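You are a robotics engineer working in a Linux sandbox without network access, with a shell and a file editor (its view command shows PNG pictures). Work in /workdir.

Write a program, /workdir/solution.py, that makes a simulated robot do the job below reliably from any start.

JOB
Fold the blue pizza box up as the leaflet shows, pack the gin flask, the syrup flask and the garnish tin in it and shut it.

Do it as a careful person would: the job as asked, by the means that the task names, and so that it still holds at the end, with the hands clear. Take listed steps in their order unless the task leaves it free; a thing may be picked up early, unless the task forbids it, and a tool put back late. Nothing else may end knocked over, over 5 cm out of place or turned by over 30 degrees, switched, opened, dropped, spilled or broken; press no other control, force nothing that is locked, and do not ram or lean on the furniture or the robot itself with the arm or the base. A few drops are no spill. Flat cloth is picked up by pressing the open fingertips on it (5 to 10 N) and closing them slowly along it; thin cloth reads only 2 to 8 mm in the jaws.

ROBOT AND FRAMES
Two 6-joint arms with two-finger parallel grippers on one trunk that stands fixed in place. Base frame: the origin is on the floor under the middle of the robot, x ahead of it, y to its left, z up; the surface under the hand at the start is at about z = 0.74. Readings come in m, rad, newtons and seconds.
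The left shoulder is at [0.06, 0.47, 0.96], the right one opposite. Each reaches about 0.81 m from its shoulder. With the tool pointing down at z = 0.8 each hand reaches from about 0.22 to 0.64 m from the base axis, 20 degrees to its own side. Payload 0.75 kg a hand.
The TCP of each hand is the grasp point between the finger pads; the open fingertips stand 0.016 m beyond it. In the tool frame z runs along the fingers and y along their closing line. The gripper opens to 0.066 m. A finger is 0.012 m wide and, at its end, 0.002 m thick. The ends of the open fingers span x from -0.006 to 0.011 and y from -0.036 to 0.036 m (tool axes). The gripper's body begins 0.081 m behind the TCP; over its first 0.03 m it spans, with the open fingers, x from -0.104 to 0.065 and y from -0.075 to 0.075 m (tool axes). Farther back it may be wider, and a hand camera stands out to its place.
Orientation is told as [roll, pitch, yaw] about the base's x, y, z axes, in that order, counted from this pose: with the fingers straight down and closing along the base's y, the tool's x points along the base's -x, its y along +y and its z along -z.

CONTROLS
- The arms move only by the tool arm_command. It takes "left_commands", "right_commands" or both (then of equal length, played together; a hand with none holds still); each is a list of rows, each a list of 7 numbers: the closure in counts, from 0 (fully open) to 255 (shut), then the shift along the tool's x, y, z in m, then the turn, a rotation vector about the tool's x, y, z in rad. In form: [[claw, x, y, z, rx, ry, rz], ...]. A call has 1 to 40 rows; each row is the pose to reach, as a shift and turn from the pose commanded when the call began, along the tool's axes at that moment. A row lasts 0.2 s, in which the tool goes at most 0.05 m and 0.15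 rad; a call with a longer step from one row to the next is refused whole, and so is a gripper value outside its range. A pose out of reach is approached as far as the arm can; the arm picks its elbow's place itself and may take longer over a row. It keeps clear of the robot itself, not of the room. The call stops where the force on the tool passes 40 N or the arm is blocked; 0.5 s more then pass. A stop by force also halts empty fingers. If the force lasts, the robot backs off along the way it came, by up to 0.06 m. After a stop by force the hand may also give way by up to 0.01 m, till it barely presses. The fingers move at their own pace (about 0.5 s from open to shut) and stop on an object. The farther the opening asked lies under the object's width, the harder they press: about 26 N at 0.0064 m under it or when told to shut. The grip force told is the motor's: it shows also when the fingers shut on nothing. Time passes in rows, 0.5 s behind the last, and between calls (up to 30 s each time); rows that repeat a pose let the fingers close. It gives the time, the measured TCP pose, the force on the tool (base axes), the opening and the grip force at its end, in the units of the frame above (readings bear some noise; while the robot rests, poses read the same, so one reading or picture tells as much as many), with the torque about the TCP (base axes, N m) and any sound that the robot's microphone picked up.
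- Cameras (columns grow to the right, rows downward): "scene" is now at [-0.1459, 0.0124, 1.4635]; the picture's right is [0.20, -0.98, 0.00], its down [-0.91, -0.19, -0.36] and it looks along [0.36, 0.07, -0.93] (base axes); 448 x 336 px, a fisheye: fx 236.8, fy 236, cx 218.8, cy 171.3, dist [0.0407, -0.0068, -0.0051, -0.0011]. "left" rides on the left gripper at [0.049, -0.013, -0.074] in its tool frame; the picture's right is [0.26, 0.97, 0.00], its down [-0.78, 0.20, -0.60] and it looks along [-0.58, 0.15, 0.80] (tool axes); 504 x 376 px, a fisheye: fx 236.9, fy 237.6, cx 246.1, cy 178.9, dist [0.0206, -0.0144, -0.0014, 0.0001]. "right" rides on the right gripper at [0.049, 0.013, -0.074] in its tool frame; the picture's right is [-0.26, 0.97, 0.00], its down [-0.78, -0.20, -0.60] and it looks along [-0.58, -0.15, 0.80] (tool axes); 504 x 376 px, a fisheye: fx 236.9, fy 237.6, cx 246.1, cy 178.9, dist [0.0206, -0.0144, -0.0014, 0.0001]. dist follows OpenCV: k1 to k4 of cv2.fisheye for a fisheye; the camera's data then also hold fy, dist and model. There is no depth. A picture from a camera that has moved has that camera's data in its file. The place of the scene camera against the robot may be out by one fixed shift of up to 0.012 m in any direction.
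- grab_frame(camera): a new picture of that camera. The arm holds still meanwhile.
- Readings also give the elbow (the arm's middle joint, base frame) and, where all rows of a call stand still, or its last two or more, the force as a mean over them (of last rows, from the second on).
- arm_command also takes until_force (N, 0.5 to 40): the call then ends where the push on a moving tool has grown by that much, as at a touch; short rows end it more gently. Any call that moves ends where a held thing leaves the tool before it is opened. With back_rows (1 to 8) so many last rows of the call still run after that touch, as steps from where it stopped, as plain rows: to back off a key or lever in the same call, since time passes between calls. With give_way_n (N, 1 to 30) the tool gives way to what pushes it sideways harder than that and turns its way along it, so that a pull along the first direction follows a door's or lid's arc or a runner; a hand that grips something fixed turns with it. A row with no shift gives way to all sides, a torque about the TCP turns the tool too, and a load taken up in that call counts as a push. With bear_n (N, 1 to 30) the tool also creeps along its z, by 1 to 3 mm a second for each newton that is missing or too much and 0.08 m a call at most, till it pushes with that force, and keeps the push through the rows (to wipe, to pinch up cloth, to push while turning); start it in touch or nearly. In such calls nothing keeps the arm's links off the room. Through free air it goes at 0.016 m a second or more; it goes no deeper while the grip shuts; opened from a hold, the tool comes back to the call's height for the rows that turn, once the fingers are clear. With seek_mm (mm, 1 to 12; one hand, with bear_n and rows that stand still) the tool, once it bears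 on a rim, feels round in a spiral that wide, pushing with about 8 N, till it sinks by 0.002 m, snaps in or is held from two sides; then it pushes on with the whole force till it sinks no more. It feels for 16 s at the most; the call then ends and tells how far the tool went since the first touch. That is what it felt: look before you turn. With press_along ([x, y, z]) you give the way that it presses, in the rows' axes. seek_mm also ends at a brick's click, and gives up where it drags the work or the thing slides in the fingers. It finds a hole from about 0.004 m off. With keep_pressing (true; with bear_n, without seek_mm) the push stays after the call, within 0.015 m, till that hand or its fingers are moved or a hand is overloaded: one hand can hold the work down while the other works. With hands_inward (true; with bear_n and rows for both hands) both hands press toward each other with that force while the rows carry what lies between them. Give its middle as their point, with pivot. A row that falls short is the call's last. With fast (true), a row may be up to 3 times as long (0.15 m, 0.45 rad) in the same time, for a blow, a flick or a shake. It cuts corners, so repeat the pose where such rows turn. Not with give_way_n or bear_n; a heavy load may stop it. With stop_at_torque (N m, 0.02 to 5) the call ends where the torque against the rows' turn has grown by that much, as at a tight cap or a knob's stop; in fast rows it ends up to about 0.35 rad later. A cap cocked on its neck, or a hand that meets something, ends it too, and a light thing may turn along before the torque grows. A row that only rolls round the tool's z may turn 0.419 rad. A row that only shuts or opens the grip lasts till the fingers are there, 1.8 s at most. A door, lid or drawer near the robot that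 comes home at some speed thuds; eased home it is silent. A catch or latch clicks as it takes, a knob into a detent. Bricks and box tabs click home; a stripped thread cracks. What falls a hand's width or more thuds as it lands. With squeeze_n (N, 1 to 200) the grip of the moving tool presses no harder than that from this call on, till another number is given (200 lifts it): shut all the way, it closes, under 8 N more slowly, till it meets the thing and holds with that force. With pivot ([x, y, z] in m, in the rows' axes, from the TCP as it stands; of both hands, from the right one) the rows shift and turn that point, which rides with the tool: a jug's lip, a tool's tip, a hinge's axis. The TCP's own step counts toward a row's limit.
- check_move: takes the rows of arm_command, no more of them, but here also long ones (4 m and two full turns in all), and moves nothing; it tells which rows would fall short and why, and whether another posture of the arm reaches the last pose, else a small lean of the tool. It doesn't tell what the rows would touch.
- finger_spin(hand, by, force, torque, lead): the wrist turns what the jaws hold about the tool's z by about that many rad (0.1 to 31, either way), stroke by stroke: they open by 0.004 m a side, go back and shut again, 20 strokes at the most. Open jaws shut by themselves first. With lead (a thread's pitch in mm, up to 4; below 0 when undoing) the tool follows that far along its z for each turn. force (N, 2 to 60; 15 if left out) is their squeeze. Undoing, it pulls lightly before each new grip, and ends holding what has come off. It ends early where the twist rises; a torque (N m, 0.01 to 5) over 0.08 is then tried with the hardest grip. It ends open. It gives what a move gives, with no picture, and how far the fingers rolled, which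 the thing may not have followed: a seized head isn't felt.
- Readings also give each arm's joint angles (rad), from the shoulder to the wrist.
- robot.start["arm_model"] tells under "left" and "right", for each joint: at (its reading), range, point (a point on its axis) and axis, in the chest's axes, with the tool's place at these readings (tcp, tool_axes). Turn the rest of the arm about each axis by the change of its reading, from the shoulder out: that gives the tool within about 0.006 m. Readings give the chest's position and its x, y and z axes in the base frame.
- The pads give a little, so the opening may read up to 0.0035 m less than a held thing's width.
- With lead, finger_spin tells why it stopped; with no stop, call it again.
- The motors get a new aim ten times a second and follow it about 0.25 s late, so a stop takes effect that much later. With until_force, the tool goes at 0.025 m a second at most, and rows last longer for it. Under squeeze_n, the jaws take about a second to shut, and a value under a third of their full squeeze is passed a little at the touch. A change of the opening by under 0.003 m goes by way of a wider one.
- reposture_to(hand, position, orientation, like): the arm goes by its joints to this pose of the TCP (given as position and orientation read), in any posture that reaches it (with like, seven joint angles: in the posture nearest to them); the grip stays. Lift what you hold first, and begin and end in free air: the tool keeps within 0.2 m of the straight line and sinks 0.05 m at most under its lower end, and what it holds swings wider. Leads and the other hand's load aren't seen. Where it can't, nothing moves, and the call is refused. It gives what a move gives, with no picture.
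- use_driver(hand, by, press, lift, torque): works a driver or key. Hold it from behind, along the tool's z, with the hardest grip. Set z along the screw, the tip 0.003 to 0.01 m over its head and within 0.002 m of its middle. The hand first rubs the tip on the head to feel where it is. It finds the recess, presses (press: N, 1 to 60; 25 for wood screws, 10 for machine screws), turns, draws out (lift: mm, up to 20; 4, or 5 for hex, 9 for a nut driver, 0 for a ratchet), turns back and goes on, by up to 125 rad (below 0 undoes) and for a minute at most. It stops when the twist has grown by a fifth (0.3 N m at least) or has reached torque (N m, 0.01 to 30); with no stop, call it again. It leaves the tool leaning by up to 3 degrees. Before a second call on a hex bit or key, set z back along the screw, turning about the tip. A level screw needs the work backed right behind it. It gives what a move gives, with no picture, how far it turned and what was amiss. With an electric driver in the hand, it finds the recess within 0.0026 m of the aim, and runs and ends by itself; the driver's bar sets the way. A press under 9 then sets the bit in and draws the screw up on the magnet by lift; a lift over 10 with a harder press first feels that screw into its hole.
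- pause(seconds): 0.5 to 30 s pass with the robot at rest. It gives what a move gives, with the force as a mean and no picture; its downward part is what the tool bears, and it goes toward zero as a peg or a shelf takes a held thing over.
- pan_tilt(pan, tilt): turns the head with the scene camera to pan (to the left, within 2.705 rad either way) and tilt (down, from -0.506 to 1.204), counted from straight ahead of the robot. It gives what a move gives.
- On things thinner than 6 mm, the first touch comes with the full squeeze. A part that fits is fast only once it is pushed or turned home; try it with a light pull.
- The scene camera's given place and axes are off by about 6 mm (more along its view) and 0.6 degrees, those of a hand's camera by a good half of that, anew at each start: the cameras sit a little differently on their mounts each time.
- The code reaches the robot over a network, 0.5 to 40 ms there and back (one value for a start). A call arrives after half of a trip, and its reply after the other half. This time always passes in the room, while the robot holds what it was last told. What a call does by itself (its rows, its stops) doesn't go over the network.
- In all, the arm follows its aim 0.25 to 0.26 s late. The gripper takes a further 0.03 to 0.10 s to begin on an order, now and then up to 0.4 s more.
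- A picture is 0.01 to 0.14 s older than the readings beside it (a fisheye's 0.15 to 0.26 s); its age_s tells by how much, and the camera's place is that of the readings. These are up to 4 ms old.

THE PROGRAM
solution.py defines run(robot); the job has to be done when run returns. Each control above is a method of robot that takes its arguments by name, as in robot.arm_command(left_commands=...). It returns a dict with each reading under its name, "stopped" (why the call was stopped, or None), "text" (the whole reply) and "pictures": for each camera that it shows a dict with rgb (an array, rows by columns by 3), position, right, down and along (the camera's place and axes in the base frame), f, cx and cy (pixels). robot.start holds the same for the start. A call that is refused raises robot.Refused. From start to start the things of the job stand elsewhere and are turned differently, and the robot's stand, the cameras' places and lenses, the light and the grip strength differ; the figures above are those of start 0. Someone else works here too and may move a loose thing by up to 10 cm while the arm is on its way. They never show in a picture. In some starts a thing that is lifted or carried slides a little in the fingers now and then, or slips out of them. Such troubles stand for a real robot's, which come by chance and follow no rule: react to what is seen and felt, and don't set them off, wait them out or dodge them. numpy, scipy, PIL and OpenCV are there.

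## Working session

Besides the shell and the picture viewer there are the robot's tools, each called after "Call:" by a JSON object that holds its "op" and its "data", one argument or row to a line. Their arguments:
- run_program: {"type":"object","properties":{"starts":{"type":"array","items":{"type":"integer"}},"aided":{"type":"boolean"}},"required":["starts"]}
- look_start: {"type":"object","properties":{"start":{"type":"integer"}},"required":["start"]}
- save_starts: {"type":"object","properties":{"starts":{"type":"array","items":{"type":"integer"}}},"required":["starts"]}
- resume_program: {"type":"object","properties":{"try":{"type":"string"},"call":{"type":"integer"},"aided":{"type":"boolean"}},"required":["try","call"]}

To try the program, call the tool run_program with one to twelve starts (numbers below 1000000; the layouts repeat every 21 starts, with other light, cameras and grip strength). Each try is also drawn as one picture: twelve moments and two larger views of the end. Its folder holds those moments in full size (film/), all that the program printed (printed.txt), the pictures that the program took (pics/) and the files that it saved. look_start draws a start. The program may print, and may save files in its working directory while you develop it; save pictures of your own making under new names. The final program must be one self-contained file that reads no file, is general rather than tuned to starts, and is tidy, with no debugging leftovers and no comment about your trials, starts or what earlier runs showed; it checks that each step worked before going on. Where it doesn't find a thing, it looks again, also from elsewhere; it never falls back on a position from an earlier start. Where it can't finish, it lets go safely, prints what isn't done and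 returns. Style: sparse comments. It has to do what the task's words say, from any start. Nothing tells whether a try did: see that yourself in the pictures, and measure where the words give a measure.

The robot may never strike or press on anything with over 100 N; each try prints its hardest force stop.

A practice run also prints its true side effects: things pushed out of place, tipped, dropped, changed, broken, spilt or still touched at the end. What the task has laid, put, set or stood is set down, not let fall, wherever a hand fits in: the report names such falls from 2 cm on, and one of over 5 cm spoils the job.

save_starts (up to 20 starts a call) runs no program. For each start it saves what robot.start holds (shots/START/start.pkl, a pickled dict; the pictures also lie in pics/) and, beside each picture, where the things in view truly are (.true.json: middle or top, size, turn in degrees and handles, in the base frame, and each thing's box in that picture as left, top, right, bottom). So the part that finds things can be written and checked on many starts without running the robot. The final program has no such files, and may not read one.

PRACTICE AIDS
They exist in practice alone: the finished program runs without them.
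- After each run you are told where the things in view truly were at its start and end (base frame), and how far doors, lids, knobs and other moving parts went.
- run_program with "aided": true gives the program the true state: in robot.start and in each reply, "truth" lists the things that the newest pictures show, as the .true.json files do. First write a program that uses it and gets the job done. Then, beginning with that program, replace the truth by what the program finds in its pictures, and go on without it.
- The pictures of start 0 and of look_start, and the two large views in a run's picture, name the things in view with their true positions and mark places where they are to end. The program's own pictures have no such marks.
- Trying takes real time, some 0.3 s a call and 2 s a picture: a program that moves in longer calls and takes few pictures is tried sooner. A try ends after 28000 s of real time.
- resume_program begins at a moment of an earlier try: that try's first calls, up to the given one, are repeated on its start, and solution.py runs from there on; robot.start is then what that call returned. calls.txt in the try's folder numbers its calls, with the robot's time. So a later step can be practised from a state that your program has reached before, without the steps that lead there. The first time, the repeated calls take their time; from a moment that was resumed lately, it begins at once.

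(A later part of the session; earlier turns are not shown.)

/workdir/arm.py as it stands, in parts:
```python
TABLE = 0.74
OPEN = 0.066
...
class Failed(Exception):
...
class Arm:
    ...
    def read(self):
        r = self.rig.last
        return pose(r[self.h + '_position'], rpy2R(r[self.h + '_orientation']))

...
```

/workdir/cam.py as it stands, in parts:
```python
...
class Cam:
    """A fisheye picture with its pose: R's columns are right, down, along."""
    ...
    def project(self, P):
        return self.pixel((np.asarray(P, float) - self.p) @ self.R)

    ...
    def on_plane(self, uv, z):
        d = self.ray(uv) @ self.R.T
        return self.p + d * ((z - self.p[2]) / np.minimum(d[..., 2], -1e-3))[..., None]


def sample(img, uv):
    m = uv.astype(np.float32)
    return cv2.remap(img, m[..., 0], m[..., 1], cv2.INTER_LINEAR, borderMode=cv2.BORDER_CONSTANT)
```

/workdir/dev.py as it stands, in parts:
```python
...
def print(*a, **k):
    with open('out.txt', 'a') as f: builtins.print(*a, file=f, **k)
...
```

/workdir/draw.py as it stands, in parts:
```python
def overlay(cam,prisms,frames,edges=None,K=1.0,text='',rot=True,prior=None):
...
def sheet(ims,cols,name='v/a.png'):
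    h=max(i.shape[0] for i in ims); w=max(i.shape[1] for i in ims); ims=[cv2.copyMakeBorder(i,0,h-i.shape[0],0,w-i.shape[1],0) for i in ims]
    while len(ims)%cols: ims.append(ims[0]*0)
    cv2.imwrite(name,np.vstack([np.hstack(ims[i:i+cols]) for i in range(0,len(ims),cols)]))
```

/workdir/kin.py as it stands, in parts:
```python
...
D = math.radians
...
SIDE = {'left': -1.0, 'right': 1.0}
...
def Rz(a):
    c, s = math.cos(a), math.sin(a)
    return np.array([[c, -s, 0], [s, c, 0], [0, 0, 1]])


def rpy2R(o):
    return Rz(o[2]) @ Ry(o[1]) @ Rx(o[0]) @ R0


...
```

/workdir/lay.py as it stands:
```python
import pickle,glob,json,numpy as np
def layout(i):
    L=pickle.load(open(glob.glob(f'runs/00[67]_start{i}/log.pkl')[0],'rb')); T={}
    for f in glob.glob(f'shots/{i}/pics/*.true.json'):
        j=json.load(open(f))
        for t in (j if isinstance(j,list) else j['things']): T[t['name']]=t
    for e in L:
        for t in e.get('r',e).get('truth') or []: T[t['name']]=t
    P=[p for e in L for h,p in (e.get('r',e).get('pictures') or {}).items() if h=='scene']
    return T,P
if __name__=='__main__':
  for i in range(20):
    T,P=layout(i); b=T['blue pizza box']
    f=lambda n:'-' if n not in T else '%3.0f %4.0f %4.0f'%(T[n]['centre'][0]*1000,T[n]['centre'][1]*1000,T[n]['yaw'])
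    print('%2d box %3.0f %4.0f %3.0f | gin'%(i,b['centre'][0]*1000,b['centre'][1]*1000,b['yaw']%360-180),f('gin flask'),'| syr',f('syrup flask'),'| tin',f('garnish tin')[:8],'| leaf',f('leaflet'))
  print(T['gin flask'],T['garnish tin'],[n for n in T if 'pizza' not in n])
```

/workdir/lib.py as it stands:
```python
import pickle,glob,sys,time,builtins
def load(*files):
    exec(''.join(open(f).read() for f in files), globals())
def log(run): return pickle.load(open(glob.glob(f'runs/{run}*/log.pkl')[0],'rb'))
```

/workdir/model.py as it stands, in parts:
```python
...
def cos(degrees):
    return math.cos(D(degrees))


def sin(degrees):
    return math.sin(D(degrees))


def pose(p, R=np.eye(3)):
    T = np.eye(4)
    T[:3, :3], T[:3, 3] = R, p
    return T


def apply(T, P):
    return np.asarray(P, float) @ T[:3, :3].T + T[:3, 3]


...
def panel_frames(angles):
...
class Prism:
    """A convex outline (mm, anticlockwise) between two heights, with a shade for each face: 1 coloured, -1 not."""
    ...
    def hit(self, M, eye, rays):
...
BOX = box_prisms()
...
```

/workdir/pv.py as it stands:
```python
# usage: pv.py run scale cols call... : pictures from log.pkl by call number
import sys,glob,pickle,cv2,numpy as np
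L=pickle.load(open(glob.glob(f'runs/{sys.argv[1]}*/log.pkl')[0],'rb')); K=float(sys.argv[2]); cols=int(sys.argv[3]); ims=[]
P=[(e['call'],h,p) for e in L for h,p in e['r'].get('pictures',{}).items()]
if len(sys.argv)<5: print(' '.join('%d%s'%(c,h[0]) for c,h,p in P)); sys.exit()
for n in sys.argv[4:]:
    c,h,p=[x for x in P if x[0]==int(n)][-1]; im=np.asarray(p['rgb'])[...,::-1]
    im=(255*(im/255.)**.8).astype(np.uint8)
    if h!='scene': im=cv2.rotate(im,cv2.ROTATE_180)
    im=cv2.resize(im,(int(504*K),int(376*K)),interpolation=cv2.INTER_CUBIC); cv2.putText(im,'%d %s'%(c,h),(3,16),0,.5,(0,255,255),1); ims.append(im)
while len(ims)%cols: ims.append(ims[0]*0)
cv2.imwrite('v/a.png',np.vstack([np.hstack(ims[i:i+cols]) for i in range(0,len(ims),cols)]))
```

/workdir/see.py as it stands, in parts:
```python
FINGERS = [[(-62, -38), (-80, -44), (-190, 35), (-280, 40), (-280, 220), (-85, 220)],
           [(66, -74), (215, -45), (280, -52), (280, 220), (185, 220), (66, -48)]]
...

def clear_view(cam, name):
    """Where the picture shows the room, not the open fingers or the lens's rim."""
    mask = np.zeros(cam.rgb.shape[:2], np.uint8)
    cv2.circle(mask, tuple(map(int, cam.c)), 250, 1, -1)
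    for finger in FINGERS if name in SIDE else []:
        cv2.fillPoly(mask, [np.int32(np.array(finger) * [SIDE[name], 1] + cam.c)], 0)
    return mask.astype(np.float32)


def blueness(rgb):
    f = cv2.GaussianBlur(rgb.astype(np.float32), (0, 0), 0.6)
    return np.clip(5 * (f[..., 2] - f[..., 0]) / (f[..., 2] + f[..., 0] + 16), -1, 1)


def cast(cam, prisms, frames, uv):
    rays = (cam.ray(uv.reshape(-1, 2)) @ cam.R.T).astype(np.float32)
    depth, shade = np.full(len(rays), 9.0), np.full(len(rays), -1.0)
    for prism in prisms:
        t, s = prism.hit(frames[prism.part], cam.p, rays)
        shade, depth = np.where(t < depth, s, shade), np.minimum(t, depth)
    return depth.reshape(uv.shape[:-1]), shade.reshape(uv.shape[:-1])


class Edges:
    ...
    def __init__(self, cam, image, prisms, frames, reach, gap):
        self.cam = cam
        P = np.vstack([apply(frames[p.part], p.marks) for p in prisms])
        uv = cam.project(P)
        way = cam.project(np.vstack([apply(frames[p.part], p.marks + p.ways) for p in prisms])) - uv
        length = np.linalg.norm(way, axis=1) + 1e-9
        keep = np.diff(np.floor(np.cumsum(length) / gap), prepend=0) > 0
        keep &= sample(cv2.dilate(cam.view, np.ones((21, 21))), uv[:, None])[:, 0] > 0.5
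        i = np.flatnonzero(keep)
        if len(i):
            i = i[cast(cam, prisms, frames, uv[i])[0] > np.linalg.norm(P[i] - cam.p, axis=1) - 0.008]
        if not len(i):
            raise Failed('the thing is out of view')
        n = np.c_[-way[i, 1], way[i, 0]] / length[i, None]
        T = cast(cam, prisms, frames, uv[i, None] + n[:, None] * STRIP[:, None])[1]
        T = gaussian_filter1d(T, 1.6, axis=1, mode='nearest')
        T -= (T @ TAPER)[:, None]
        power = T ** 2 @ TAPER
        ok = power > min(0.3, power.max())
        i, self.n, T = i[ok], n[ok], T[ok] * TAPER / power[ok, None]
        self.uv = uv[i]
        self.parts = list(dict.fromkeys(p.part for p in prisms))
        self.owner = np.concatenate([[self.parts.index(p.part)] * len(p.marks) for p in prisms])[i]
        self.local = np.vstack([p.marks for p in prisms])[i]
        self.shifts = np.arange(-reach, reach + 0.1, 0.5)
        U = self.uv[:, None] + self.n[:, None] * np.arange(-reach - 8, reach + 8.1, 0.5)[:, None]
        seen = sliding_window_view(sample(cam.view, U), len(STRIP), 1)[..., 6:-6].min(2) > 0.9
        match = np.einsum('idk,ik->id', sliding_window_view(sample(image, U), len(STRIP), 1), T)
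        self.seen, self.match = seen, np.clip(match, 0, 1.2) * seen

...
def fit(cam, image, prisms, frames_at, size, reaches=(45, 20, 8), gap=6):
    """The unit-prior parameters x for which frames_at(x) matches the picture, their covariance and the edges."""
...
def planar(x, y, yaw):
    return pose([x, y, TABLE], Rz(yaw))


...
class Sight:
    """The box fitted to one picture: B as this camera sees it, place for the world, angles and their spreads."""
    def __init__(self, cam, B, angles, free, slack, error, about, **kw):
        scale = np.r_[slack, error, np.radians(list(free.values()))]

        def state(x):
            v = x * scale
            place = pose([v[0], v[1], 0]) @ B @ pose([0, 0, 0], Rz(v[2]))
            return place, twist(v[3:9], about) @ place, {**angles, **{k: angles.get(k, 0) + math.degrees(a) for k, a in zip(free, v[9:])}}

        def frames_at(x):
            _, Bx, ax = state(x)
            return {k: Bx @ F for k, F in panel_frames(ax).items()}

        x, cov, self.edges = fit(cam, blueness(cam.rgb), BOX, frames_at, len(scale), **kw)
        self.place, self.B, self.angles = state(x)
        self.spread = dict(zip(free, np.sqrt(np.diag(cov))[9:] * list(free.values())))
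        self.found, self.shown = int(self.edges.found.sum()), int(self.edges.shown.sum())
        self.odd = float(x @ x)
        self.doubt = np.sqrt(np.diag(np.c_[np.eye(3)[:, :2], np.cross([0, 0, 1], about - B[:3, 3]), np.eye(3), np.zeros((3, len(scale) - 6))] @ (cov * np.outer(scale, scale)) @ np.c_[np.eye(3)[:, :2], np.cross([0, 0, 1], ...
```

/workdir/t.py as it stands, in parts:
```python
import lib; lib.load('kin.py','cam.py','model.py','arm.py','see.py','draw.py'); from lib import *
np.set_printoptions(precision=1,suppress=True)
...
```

View /workdir/v/a.png

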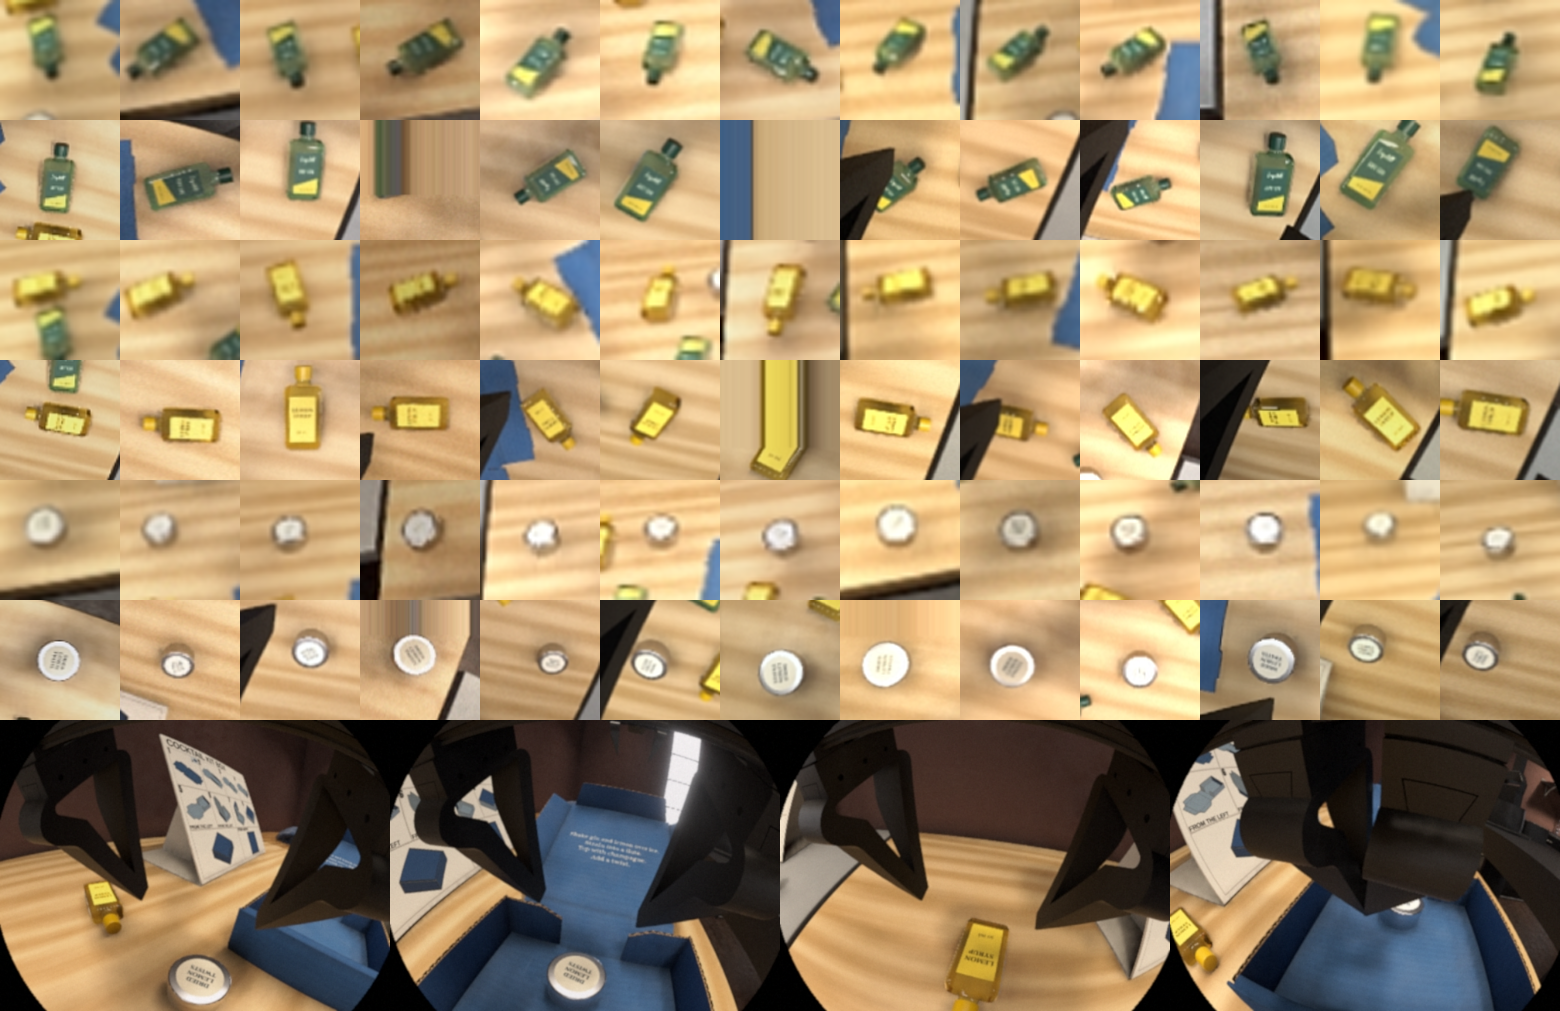

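```bash
cd /workdir && python3 - <<'E'
s=open('see.py').read()
s=s.replace('''    depth, shade = np.full(len(rays), 9.0), np.full(len(rays), -1.0)
    for prism in prisms:
        t, s = prism.hit(frames[prism.part], cam.p, rays)
        shade, depth = np.where(t < depth, s, shade), np.minimum(t, depth)
    return depth.reshape(uv.shape[:-1]), shade.reshape(uv.shape[:-1])
''','''    hits = np.array([(np.full(len(rays), 8.0), -np.ones(len(rays)))] + [p.hit(frames[p.part], cam.p, rays) for p in prisms])
    first = hits[:, 0].argmin(0)
    return [v.reshape(uv.shape[:-1]) for v in (*hits[first, :, np.arange(len(rays))].T, first - 1)]
''')
s=s.replace('''        if len(i):
            i = i[cast(cam, prisms, frames, uv[i])[0] > np.linalg.norm(P[i] - cam.p, axis=1) - 0.008]
''','''        source = np.concatenate([[k] * len(p.marks) for k, p in enumerate(prisms)])
        if len(i):
            depth, _, first = cast(cam, prisms, frames, uv[i])
            i = i[(depth > np.linalg.norm(P[i] - cam.p, axis=1) - 0.008) | (first == source[i]) & (prisms is BOX)]
''')
s=s.replace("np.concatenate([[self.parts.index(p.part)] * len(p.marks) for p in prisms])[i]","np.array([self.parts.index(p.part) for p in prisms])[source[i]]")
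i=s.index("        self.doubt =")
s=s[:i]+'''

CELL = 0.003
GRID = np.stack(np.meshgrid(np.arange(0.1, 0.85, CELL), np.arange(-0.75, 0.48, CELL), indexing='ij'), -1)
DISC = [(24 * cos(a), 24 * sin(a)) for a in range(0, 360, 30)]
FLASK = [(20, -46.5), (20, 22), (9, 28), (9, 46.5), (-9, 46.5), (-9, 28), (-20, 22), (-20, -46.5)]
ITEMS = {'garnish tin': DISC, 'gin flask': FLASK, 'syrup flask': FLASK}
SOLIDS = {'tin': [Prism(0, DISC, 23, 24, [1] * 14, [24])],
          'flask': [Prism(0, FLASK[:3] + FLASK[5:], 1, 21, [1] * 8, [1, 21]), Prism(0, FLASK[2:6], 3, 19, [1] * 6, [3, 19])]}


def from_above(cam, image, z):
    return sample(image, cam.project(np.dstack([GRID, np.full(GRID.shape[:2], TABLE + z)])))


def cells(P):
    return np.int32(np.rint((np.asarray(P)[..., 1::-1] - GRID[0, 0, ::-1]) / CELL))


def footprint(outline, T):
    return apply(T, np.c_[outline, np.zeros(len(outline))] / 1000)


def paint(shapes, margin=0.0):
    mask = np.zeros(GRID.shape[:2], np.uint8)
    for P in shapes:
        cv2.fillConvexPoly(mask, cv2.convexHull(cells(P)), 1)
    return cv2.distanceTransform(1 - mask, cv2.DIST_L2, 5) * CELL <= margin


def box_shapes(B, angles):
    F = panel_frames(angles)
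    return [apply(B @ F[p.part], p.corners) for p in BOX]


def best_match(image, mask, centre, turns, allowed, ring=3):
    """Where, and turned by how much about its centre, the mask fits the image best: x, y, turn and score."""
    c = cells(centre)
    r = int(np.abs(np.argwhere(mask)[:, ::-1] - c).max() * 1.2) + ring + 3
    best = (0, 0, 0, -9)
    for turn in turns:
        M = cv2.getRotationMatrix2D(tuple(map(float, c)), turn, 1)
        M[:, 2] += r - c
        inner = cv2.warpAffine(mask.astype(np.float32), M, (2 * r + 1, 2 * r + 1))
        rim = cv2.dilate(inner, np.ones((2 * ring + 1,) * 2)) - inner
        score = cv2.filter2D(image, -1, inner / inner.sum() - rim / rim.sum(), borderType=cv2.BORDER_CONSTANT) / 2
        at = np.unravel_index(np.where(allowed, score, -9).argmax(), score.shape)
        best = max(best, (*GRID[at], D(turn), score[at]), key=lambda b: b[3])
    return best


def near(centre, radius):
    return np.linalg.norm(GRID - centre[:2], axis=2) < radius


def tones(cam):
    """How much each pixel looks like wood and like each of the items, from -1 to 1."""
    f = np.log(cv2.GaussianBlur(cam.rgb.astype(np.float32), (0, 0), 0.6) + 8)
    u, v, top = f[..., 1] - f[..., 0], f[..., 2] - f[..., 1], f.max(2)
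    warm = (u + v < -0.2) & (top > 4.7) & (np.abs(u - v / 1.9) < 0.15)
    if warm.sum() < 200:
        raise Failed('the table is out of view')
    lime = u - v / 1.9 - np.median((u - v / 1.9)[warm])
    shade = np.median((u + v)[warm])
    fold = lambda *parts: np.clip(np.min(parts, 0), -1, 1).astype(np.float32)
    flask = fold((lime - 0.17) / 0.12, (-0.05 - v) / 0.1, (top - 3.3) / 0.3)
    green = fold(cv2.blur(fold((u - 0.03) / 0.08, flask), (9, 9)) * 4 + 3)
    pale = fold((u + v - 0.55 * shade) / (-0.25 * shade), (0.22 - u - v) / 0.1, (0.15 - lime) / 0.08, (top - 4.0) / 0.3)
    return {'wood': fold((0.4 * shade - u - v) / 0.05, (0.13 - np.abs(lime)) / 0.05, (top - np.median(top[warm]) + 0.8) / 0.2),
            'flask': flask, 'green': fold((u - 0.03) / 0.08, flask), 'tin': pale}


class Survey:
    """The table as the head sees it: the bare wood, the leaflet's foot and where the items lie."""

    def __init__(self, cam):
        self.cam, self.tones = cam, tones(cam)
        self.wood = from_above(cam, self.tones['wood'], 0) > 0
        self.wood = cv2.morphologyEx(self.wood.astype(np.uint8), cv2.MORPH_OPEN, np.ones((3, 3))) > 0
        _, labels, stats, _ = cv2.connectedComponentsWithStats(self.wood.astype(np.uint8))
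        wide = np.flatnonzero(stats[1:, 4] > 0.2 * stats[1:, 4].max()) + 1
        self.top = paint([GRID[np.isin(labels, wide)]])

    def box(self, B, angles, turns, radius):
        mask = paint([self.cam.on_plane(self.cam.project(P), TABLE) for P in box_shapes(B, angles)])
        x, y, turn, score = best_match(from_above(self.cam, blueness(self.cam.rgb), 0), mask, B[:3, 3], turns, near(B[:3, 3], radius), 6)
        return pose([x, y, TABLE], Rz(turn) @ B[:3, :3]), score

    def leaflet(self):
        paper = (from_above(self.cam, self.tones['tin'], 0) > 0) & (GRID[..., 0] > 0.45) & self.top
        paper = cv2.morphologyEx(paper.astype(np.uint8), cv2.MORPH_OPEN, np.ones((2, 2)))
        _, labels, stats, _ = cv2.connectedComponentsWithStats(cv2.morphologyEx(paper, cv2.MORPH_CLOSE, np.ones((3, 3))))
        return paint([GRID[labels == k] for k in range(1, len(stats)) if stats[k, 4] > 700])

    def items(self, allowed):
        found, here = {}, planar(0.4, 0, 0)
        flasks, green = (from_above(self.cam, self.tones[k], 0.014) for k in ('flask', 'green'))
        for _ in range(2):
            x, y, turn, score = best_match(flasks, paint([footprint(FLASK[:2] + FLASK[6:], here)]) | paint([footprint(FLASK[2:6], here)]), here[:3, 3], range(0, 360, 10), allowed)
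            if score > 0.45:
                body = paint([footprint(FLASK, planar(x, y, turn))])
                found.setdefault('gin flask' if green[body].mean() > -0.6 else 'syrup flask', (planar(x, y, turn), score))
                flasks[body] = -1
        x, y, _, score = best_match(from_above(self.cam, self.tones['tin'], 0.022), paint([footprint(DISC, here)]), here[:3, 3], [0], allowed, 4)
        if score > 0.35:
            found['garnish tin'] = planar(x, y, 0), score
        return found


def fit_item(cam, name, T, spread=(0.012, 0.012, 0.25)):
    kind = name.split()[1]
    state = lambda x: pose([*(x * spread)[:2], 0]) @ T @ pose([0, 0, 0], Rz(x[2] * spread[2]))
    x, _, edges = fit(cam, tones(cam)[kind], SOLIDS[kind], lambda x: {0: state(x)}, 3, gap=3)
    return state(x), edges
'''
open('see.py','w').write(s)
E
cat > t2.py <<'E'
import lib; lib.load('kin.py','cam.py','model.py','arm.py','see.py','draw.py'); from lib import *
from lay import layout
np.set_printoptions(precision=0,suppress=True)
ims=[]; yaw=lambda T: math.degrees(math.atan2(T[1,0],T[0,0])); wrap=lambda a:(a+180)%360-180
for i in range(20):
    T,P=layout(i); cam=Cam(P[-1]); cam.view=clear_view(cam,'scene'); t0=time.time()
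    S=Survey(cam); B,sc=S.box(planar(.42,-.1,0),{},range(-180,180,6),.35)
    s=Sight(cam,B,{},{},(.008,.008,.05),(1e-4,1e-4,.004,.005,.005,1e-4),B[:3,3],gap=3,reaches=(12,6)); b=T['blue pizza box']; d=s.B[:3,3]-b['centre']
    leaf=S.leaflet(); it=S.items(S.top&~leaf)
    print('%2d %.2f %d/%d'%(i,sc,s.found,s.shown),d*1000,'%.1f'%wrap(yaw(s.B)-b['yaw']+180),*['| %s %.2f %s %.0f'%(n[:3],v[1],(v[0][:2,3]-T[n]['centre'][:2]-d[:2])*1000,wrap(yaw(v[0])-T[n]['yaw'])*('tin' not in n)) for n,v in sorted(it.items())],'| foot %.2f'%GRID[leaf][:,0].min(),'%.1fs'%(time.time()-t0))
    im=from_above(cam,cam.rgb,0)[...,::-1].copy()
    for m,c in ((S.top,(0,255,0)),(leaf,(0,0,255)),(S.wood,(90,90,90)),(paint([footprint(ITEMS[n],v[0]) for n,v in it.items()]),(255,0,255)),(paint(box_shapes(s.B,{})),(0,255,255))): cv2.drawContours(im,cv2.findContours(m.astype(np.uint8),cv2.RETR_LIST,cv2.CHAIN_APPROX_NONE)[0],-1,c,1)
    im=im[::-1,::-1].copy(); cv2.putText(im,str(i),(3,14),0,.45,(0,255,255),1); ims.append(im)
sheet(ims,4)
E
python3 t2.py
```

```text
 0 0.71 123/162 [21. 13.  6.] 0.7 | gar 0.82 [-3.  3.] -0 | gin 0.67 [5. 6.] 2 | syr 0.64 [6. 5.] -2 | foot 0.45 1.2s
 1 0.81 148/152 [11. 22.  8.] 0.8 | gar 0.75 [11.  5.] -0 | gin 0.66 [4. 0.] -1 | syr 0.66 [5. 3.] 4 | foot 0.45 1.2s
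 2 0.71 116/165 [ 9. 10.  0.] 0.3 | gar 0.72 [4. 2.] 0 | gin 0.65 [1. 5.] -2 | syr 0.68 [1. 2.] 1 | foot 0.59 1.2s
 3 0.74 155/161 [  8. -11.   7.] 0.3 | gar 0.78 [2. 9.] -0 | gin 0.66 [-0.  8.] 5 | syr 0.69 [7. 3.] -3 | foot 0.45 1.3s
 4 0.82 143/148 [-6. -5.  4.] -0.3 | gar 0.74 [8. 1.] -0 | gin 0.68 [6. 2.] 2 | syr 0.67 [7. 1.] 5 | foot 0.45 1.3s
 5 0.73 142/152 [ 6. -5.  4.] 0.7 | gar 0.67 [7. 1.] 0 | gin 0.65 [6. 4.] 0 | syr 0.64 [6. 3.] -2 | foot 0.45 1.3s
 6 0.77 122/159 [ 3. 13.  3.] -0.1 | gar 0.66 [6. 2.] 0 | gin 0.61 [6. 0.] -2 | syr 0.63 [11. -2.] -2 | foot 0.45 1.3s
 7 0.81 147/149 [-2. -7.  5.] 0.2 | gar 0.79 [2. 2.] -0 | gin 0.67 [2. 1.] 0 | syr 0.65 [0. 6.] 4 | foot 0.45 1.2s
 8 0.82 141/144 [20. -1.  3.] -0.1 | gar 0.77 [-3.  1.] 0 | gin 0.72 [4. 3.] 1 | syr 0.66 [-0.  7.] -2 | foot 0.45 1.2s
 9 0.74 136/160 [ 6. -4.  5.] -0.5 | gar 0.76 [3. 4.] -0 | gin 0.70 [10.  2.] -1 | syr 0.70 [8. 4.] -1 | foot 0.61 1.2s
10 0.71 119/167 [1. 7. 4.] -0.3 | gar 0.73 [3. 7.] 0 | gin 0.64 [2. 4.] -3 | syr 0.55 [-0.  6.] 5 | foot 0.60 1.2s
11 0.82 146/150 [ 5. -3. -1.] -0.5 | gar 0.70 [5. 2.] -0 | gin 0.63 [3. 2.] -4 | syr 0.46 [1. 0.] -4 | foot 0.45 1.2s
12 0.70 108/165 [17.  4.  2.] 0.6 | gar 0.64 [-0.  7.] -0 | gin 0.64 [-1.  9.] -4 | syr 0.69 [9. 8.] 0 | foot 0.61 1.1s
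13 0.81 149/154 [8. 9. 0.] 0.1 | gar 0.66 [1. 3.] 0 | gin 0.67 [2. 3.] -1 | syr 0.64 [3. 4.] 3 | foot 0.45 1.1s
14 0.56 81/176 [  11. -164.   -5.] -178.5 | gar 0.57 [ 277. -656.] -0 | gin 0.65 [-28. 166.] -1 | syr 0.64 [-22. 167.] 3 | foot 0.52 1.2s
15 0.69 147/154 [ 2. -8.  7.] -0.3 | gar 0.79 [7. 0.] 0 | gin 0.63 [8. 2.] -3 | syr 0.67 [14. -6.] 5 | foot 0.45 1.1s
16 0.82 144/149 [ -5. -12.   1.] -0.8 | gar 0.67 [ 9. -1.] 0 | gin 0.65 [7. 7.] -1 | syr 0.65 [7. 1.] -3 | foot 0.45 1.2s
17 0.82 130/150 [ 6.  1. -0.] -0.1 | gar 0.78 [-1.  1.] 0 | gin 0.67 [2. 0.] -1 | syr 0.66 [2. 1.] 4 | foot 0.64 1.1s
18 0.67 107/156 [17. -5. -2.] -0.6 | gar 0.66 [5. 2.] 0 | gin 0.66 [-0.  4.] -2 | syr 0.64 [2. 4.] 0 | foot 0.63 1.2s
19 0.90 147/150 [-0.  2. -3.] 0.1 | gar 0.69 [-7.  1.] 0 | gin 0.71 [-4. -3.] 1 | syr 0.67 [-6. -6.] 1 | foot 0.64 1.3s
```

View /workdir/v/a.png

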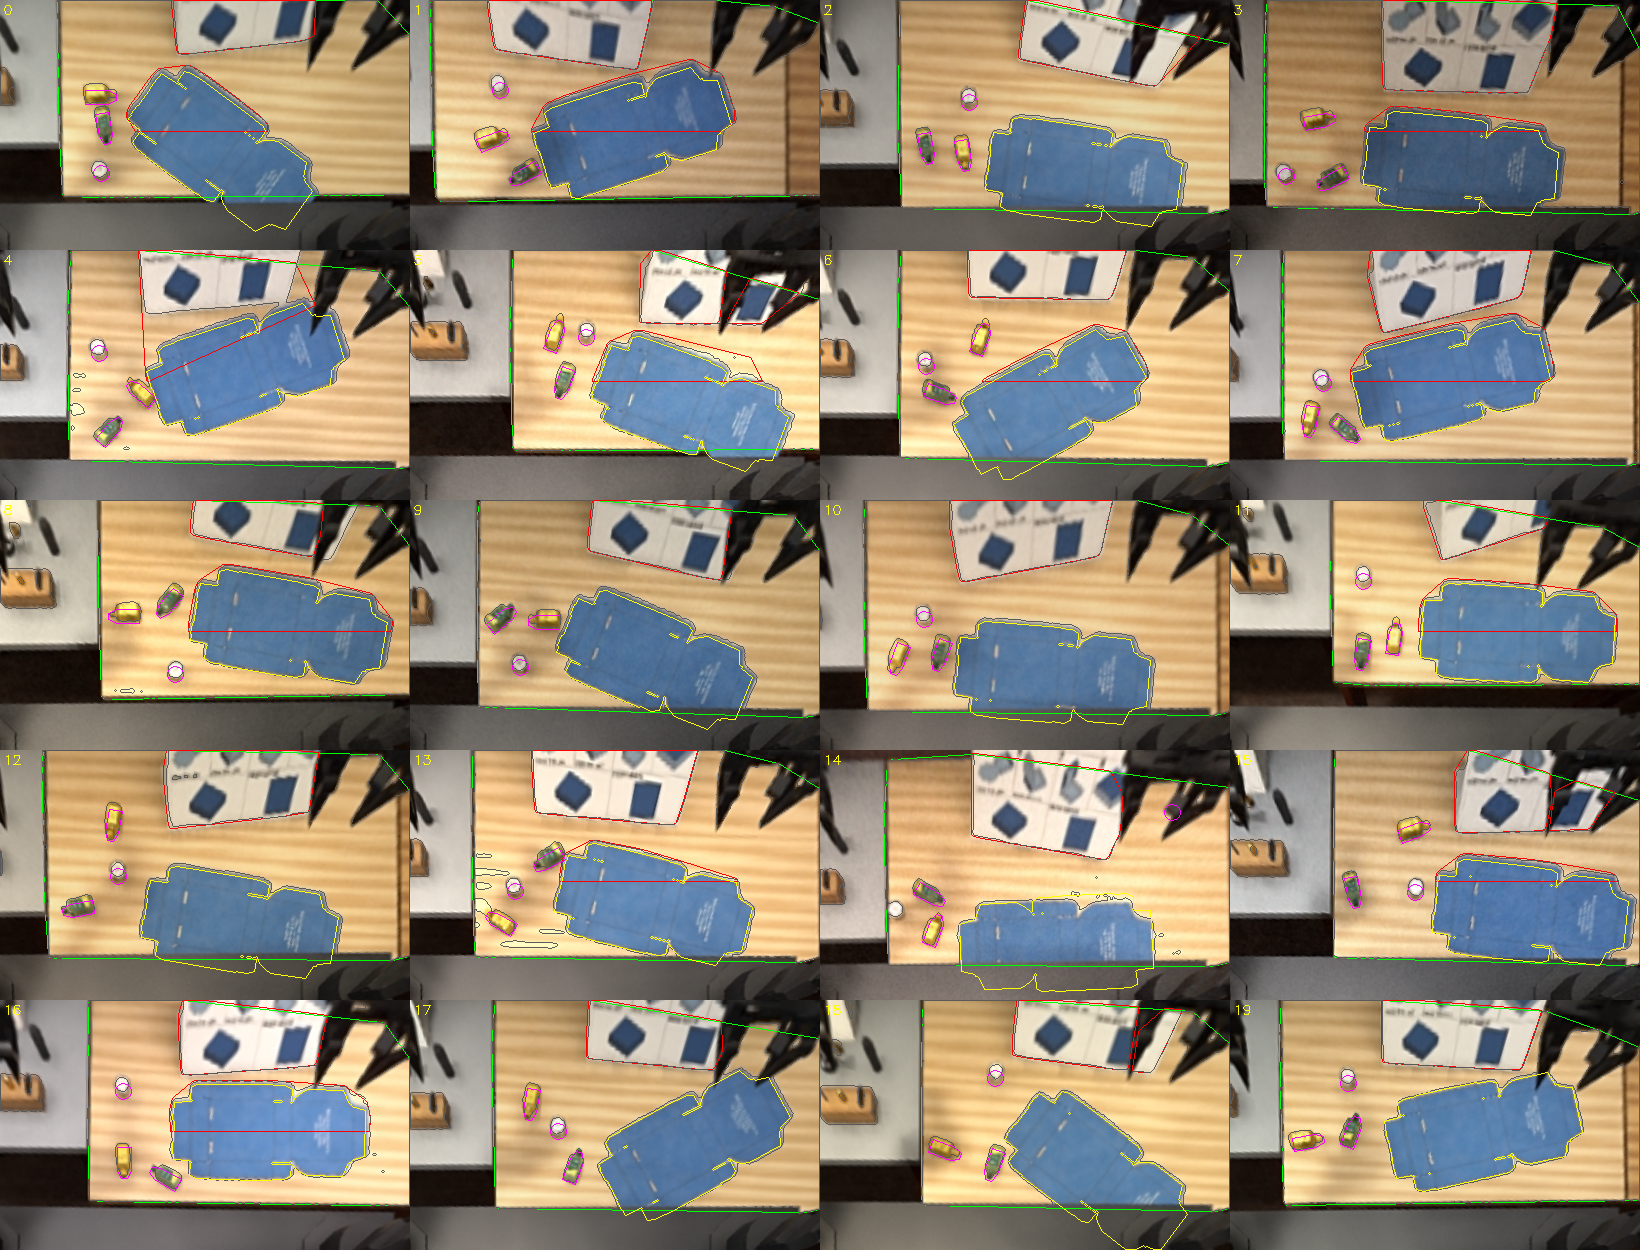

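```bash
cd /workdir && python3 - <<'E'
s=open('see.py').read()
s=s.replace('''def clear_view(cam, name):
    """Where the picture shows the room, not the open fingers or the lens's rim."""''','''def clear_view(cam, name, opening=OPEN, loaded=False):
    """Where the picture shows the room, not the fingers, their load or the lens's rim."""''')
s=s.replace('''    for finger in FINGERS if name in SIDE else []:
        cv2.fillPoly(mask, [np.int32(np.array(finger) * [SIDE[name], 1] + cam.c)], 0)
''','''    for finger, way in zip(FINGERS, (1, -1)) if name in SIDE else []:
        P = np.array(finger, float)
        shift = way * (OPEN - opening) * np.outer(1200 + 8 * np.maximum(P[:, 1], 0), [1, -0.22])
        cv2.fillPoly(mask, [np.int32((P + shift) * [SIDE[name], 1] + cam.c)], 0)
    if loaded:
        cv2.ellipse(mask, tuple(map(int, cam.c - [0, 20])), (85, 150), -14 * SIDE[name], 0, 360, 0, -1)
''')
i=s.index("    green = fold(cv2.blur"); j=s.index("class Survey")
s=s[:i]+'''    pale = fold((u + v - 0.55 * shade) / (-0.25 * shade), (0.22 - u - v) / 0.1, (0.15 - lime) / 0.08, (top - 4.0) / 0.3)
    wood = fold((0.4 * shade - u - v) / 0.05, (0.13 - np.abs(lime)) / 0.05, (top - np.median(top[warm]) + 0.8) / 0.2)
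    return {'wood': wood, 'flask': flask, 'green': fold((u - 0.03) / 0.08, flask), 'tin': np.where(top > 4.3, pale, pale * 0.2)}


'''+s[j:]
i=s.index("class Survey"); j=s.index("def fit_item")
s=s[:i]+'''def table_top(cam):
    wood = cv2.morphologyEx(np.uint8(from_above(cam, tones(cam)['wood'], 0) > 0), cv2.MORPH_OPEN, np.ones((3, 3)))
    _, labels, stats, _ = cv2.connectedComponentsWithStats(wood)
    return paint([GRID[np.isin(labels, 1 + np.flatnonzero(stats[1:, 4] > 0.2 * stats[1:, 4].max()))]])


def leaflet(cam, allowed):
    """What the leaflet hides of the table; its near rim is the leaflet's foot."""
    paper = np.uint8((from_above(cam, tones(cam)['tin'], 0) > 0) & (GRID[..., 0] > 0.45) & allowed)
    _, labels, stats, _ = cv2.connectedComponentsWithStats(cv2.morphologyEx(paper, cv2.MORPH_OPEN, np.ones((3, 3))))
    wide = 1 + np.flatnonzero(stats[1:, 4] > 500)
    return paint([GRID[np.isin(labels, wide)]] if len(wide) else [])


def find_box(cam, B, angles, turns, radius):
    """The box's most likely places within the radius of B, one for each list of turns."""
    mask = paint([cam.on_plane(cam.project(P), TABLE) for P in box_shapes(B, angles)])
    image = from_above(cam, blueness(cam.rgb), 0)
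    found = [best_match(image, mask, B[:3, 3], some, near(B[:3, 3], radius), 6) for some in turns]
    return [pose([x, y, TABLE], Rz(turn) @ B[:3, :3]) for x, y, turn, _ in found]


def find_items(cam, allowed):
    found, here, tone = {}, planar(0.4, 0, 0), tones(cam)
    flasks, green = (from_above(cam, tone[k], 0.014) for k in ('flask', 'green'))
    shape = paint([footprint(FLASK[:2] + FLASK[6:], here), footprint(FLASK[2:6], here)])
    for _ in range(2):
        x, y, turn, score = best_match(flasks, shape, here[:3, 3], range(0, 360, 10), allowed)
        if score > 0.35:
            body = paint([footprint(FLASK, planar(x, y, turn))])
            found.setdefault('gin flask' if green[body].mean() > -0.6 else 'syrup flask', planar(x, y, turn))
            flasks[body] = -1
    x, y, _, score = best_match(from_above(cam, tone['tin'], 0.022), paint([footprint(DISC, here)]), here[:3, 3], [0], allowed, 4)
    if score > 0.4:
        found['garnish tin'] = planar(x, y, 0)
    return found


'''+s[j:]
open('see.py','w').write(s)
E
cat > t2.py <<'E'
import lib; lib.load('kin.py','cam.py','model.py','arm.py','see.py','draw.py'); from lib import *
from lay import layout
np.set_printoptions(precision=0,suppress=True)
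ims=[]; yaw=lambda T: math.degrees(math.atan2(T[1,0],T[0,0])); wrap=lambda a:(a+180)%360-180
for i in range(20):
    T,P=layout(i); cam=Cam(P[-1]); cam.view=clear_view(cam,'scene'); t0=time.time()
    ss=[Sight(cam,B,{},{},(.008,.008,.05),(0,)*6,B[:3,3],gap=3,reaches=(12,6)) for B in find_box(cam,planar(.42,-.1,0),{},(range(-90,90,6),range(90,270,6)),.35)]
    s=max(ss,key=lambda s:s.found); b=T['blue pizza box']; d=s.B[:3,3]-b['centre']
    top=table_top(cam); leaf=leaflet(cam,top&~paint(box_shapes(s.B,{}),.02)); it=find_items(cam,top&~leaf)
    print('%2d'%i,[x.found for x in ss],s.shown,d[:2]*1000,'%.1f'%wrap(yaw(s.B)-b['yaw']+180),*['| %s %s %.0f'%(n[:3],(v[:2,3]-T[n]['centre'][:2]-d[:2])*1000,wrap(yaw(v)-T[n]['yaw'])*('tin' not in n)) for n,v in sorted(it.items())],'| foot %.2f'%(GRID[leaf][:,0].min()-d[0]),'edge %.3f'%(GRID[top&(GRID[...,0]<.5)][:,1].max()-d[1]))
    cam=Cam(pickle.load(open(f'shots/{i}/start.pkl','rb'))['pictures']['left']); cam.view=clear_view(cam,'left')
    for n,v in it.items():
        u=cam.project(v[:3,3])
        if not (40<u[0]<460 and 40<u[1]<330) or not cam.view[int(u[1]),int(u[0])] or i%2: continue
        X,e=fit_item(cam,n,v); im=overlay(cam,SOLIDS[n.split()[1]],{0:X},None,2,rot=False); u=cam.project(X[:3,3]+[0,0,.012])*2
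        im=cv2.getRectSubPix(im,(190,190),tuple(np.float32(u).tolist())); cv2.putText(im,'%d %d/%d'%(i,e.found.sum(),e.shown.sum()),(3,14),0,.45,(255,0,0),1); ims.append(im)
for e in log('063'):
    p=e['r'].get('pictures',{}).get('left')
    if p is None or e['call']<297: continue
    cam=Cam(p); C=pose(e['last']['left_position'],rpy2R(e['last']['left_orientation']))@e['mount']['left']; cam.p,cam.R=C[:3,3],C[:3,:3]; cam.view=clear_view(cam,'left',e['last']['left_opening'])
    for t in e['r'].get('truth',[]):
        if t['name'] in ITEMS and t['centre'][2]<.76 and np.linalg.norm(np.array(t['centre'])-cam.p)<.2:
          try:
            X,ed=fit_item(cam,t['name'],planar(*t['centre'][:2],D(t['yaw']))); im=overlay(cam,SOLIDS[t['name'].split()[1]],{0:X},ed,1,rot=False); u=cam.project(X[:3,3]+[0,0,.012])
            im=cv2.getRectSubPix(im,(190,190),tuple(np.float32(u).tolist())); cv2.putText(im,'%d %d/%d %s'%(e['call'],ed.found.sum(),ed.shown.sum(),(X[:2,3]-t['centre'][:2])*1000),(3,14),0,.4,(255,255,0),1); ims.append(im)
          except Failed as x: print(x)
sheet(ims,8)
E
python3 t2.py; cp v/a.png v/b.png; python3 pv.py 058 1 1;  python3 pv.py 059 1 1; python3 pv.py 061 1 1
```

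```text
 0 [114, 86] 160 [28. 15.] 0.8 | gar [-10.   1.] -0 | gin [-2.  4.] 2 | syr [-1.  3.] -2 | foot 0.66 edge 0.285
 1 [141, 119] 149 [17. 22.] 1.0 | gar [5. 5.] -0 | gin [-2.  0.] -1 | syr [-1.  3.] 4 | foot 0.62 edge 0.392
 2 [111, 100] 159 [10.  9.] 0.4 | gar [3. 3.] 0 | gin [-0.  6.] -2 | syr [-0.  3.] 1 | foot 0.58 edge 0.234
 3 [153, 106] 160 [ 15. -10.] 1.0 | gar [-5.  8.] -0 | gin [-7.  7.] 5 | syr [0. 2.] -3 | foot 0.55 edge 0.385
 4 [140, 118] 143 [-2. -6.] -0.3 | gar [4. 2.] -0 | gin [2. 3.] 2 | syr [3. 2.] 5 | foot 0.66 edge 0.282
 5 [141, 102] 150 [ 9. -7.] 0.6 | gar [4. 3.] 0 | gin [3. 6.] 0 | syr [3. 5.] -2 | foot 0.62 edge 0.184
 6 [125, 114] 162 [ 6. 12.] 0.0 | gar [3. 3.] 0 | gin [3. 1.] -2 | syr [ 8. -1.] -2 | foot 0.69 edge 0.234
 7 [148, 129] 154 [ 2. -7.] 0.3 | gar [-2.  2.] -0 | gin [-2.  1.] 0 | syr [-4.  6.] 4 | foot 0.60 edge 0.328
 8 [143, 124] 145 [23. -3.] 0.0 | gar [-6.  3.] 0 | gin [1. 5.] 1 | syr [-3.  9.] -2 | foot 0.64 edge 0.183
 9 [135, 94] 160 [10. -6.] -0.4 | gar [-1.  6.] -0 | gin [6. 4.] -1 | syr [4. 6.] -1 | foot 0.60 edge 0.282
10 [117, 114] 160 [5. 6.] -0.3 | gar [-1.  8.] 0 | gin [-2.  5.] -3 | syr [-4.  7.] 5 | foot 0.60 edge 0.339
11 [143, 125] 146 [ 6. -3.] -0.5 | gar [4. 2.] -0 | gin [2. 2.] -4 | syr [0. 0.] -4 | foot 0.66 edge 0.177
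12 [114, 98] 166 [19.  3.] 0.6 | gar [-2.  8.] -0 | gin [-3. 10.] -4 | syr [7. 9.] 0 | foot 0.59 edge 0.345
13 [148, 119] 155 [9. 9.] 0.1 | gar [-0.  3.] 0 | gin [1. 3.] -1 | syr [2. 4.] 3 | foot 0.61 edge 0.282
14 [89, 81] 176 [-11.   4.] 1.0 | gar [-4. -2.] -0 | gin [-6. -2.] -1 | syr [ 0. -1.] 3 | foot 0.53 edge 0.278
15 [142, 57] 153 [  7. -10.] -0.1 | gar [2. 2.] 0 | gin [3. 4.] -3 | syr [ 9. -4.] 5 | foot 0.59 edge 0.178
16 [141, 128] 146 [ -3. -12.] -0.5 | gar [ 7. -1.] 0 | gin [5. 7.] -1 | syr [5. 1.] -3 | foot 0.62 edge 0.228
17 [131, 117] 147 [7. 1.] -0.1 | gar [-2.  1.] 0 | gin [1. 0.] -1 | syr [1. 1.] 4 | foot 0.63 edge 0.227
18 [109, 68] 159 [17. -5.] -0.6 | gar [5. 2.] 0 | gin [0. 4.] -2 | syr [2. 4.] 0 | foot 0.61 edge 0.179
19 [147, 125] 151 [-2.  2.] 0.2 | gar [-5.  1.] 0 | gin [-2. -3.] 1 | syr [-4. -6.] 1 | foot 0.64 edge 0.322
the thing is out of view
0l 236l 242s 253s
0s
297s
```

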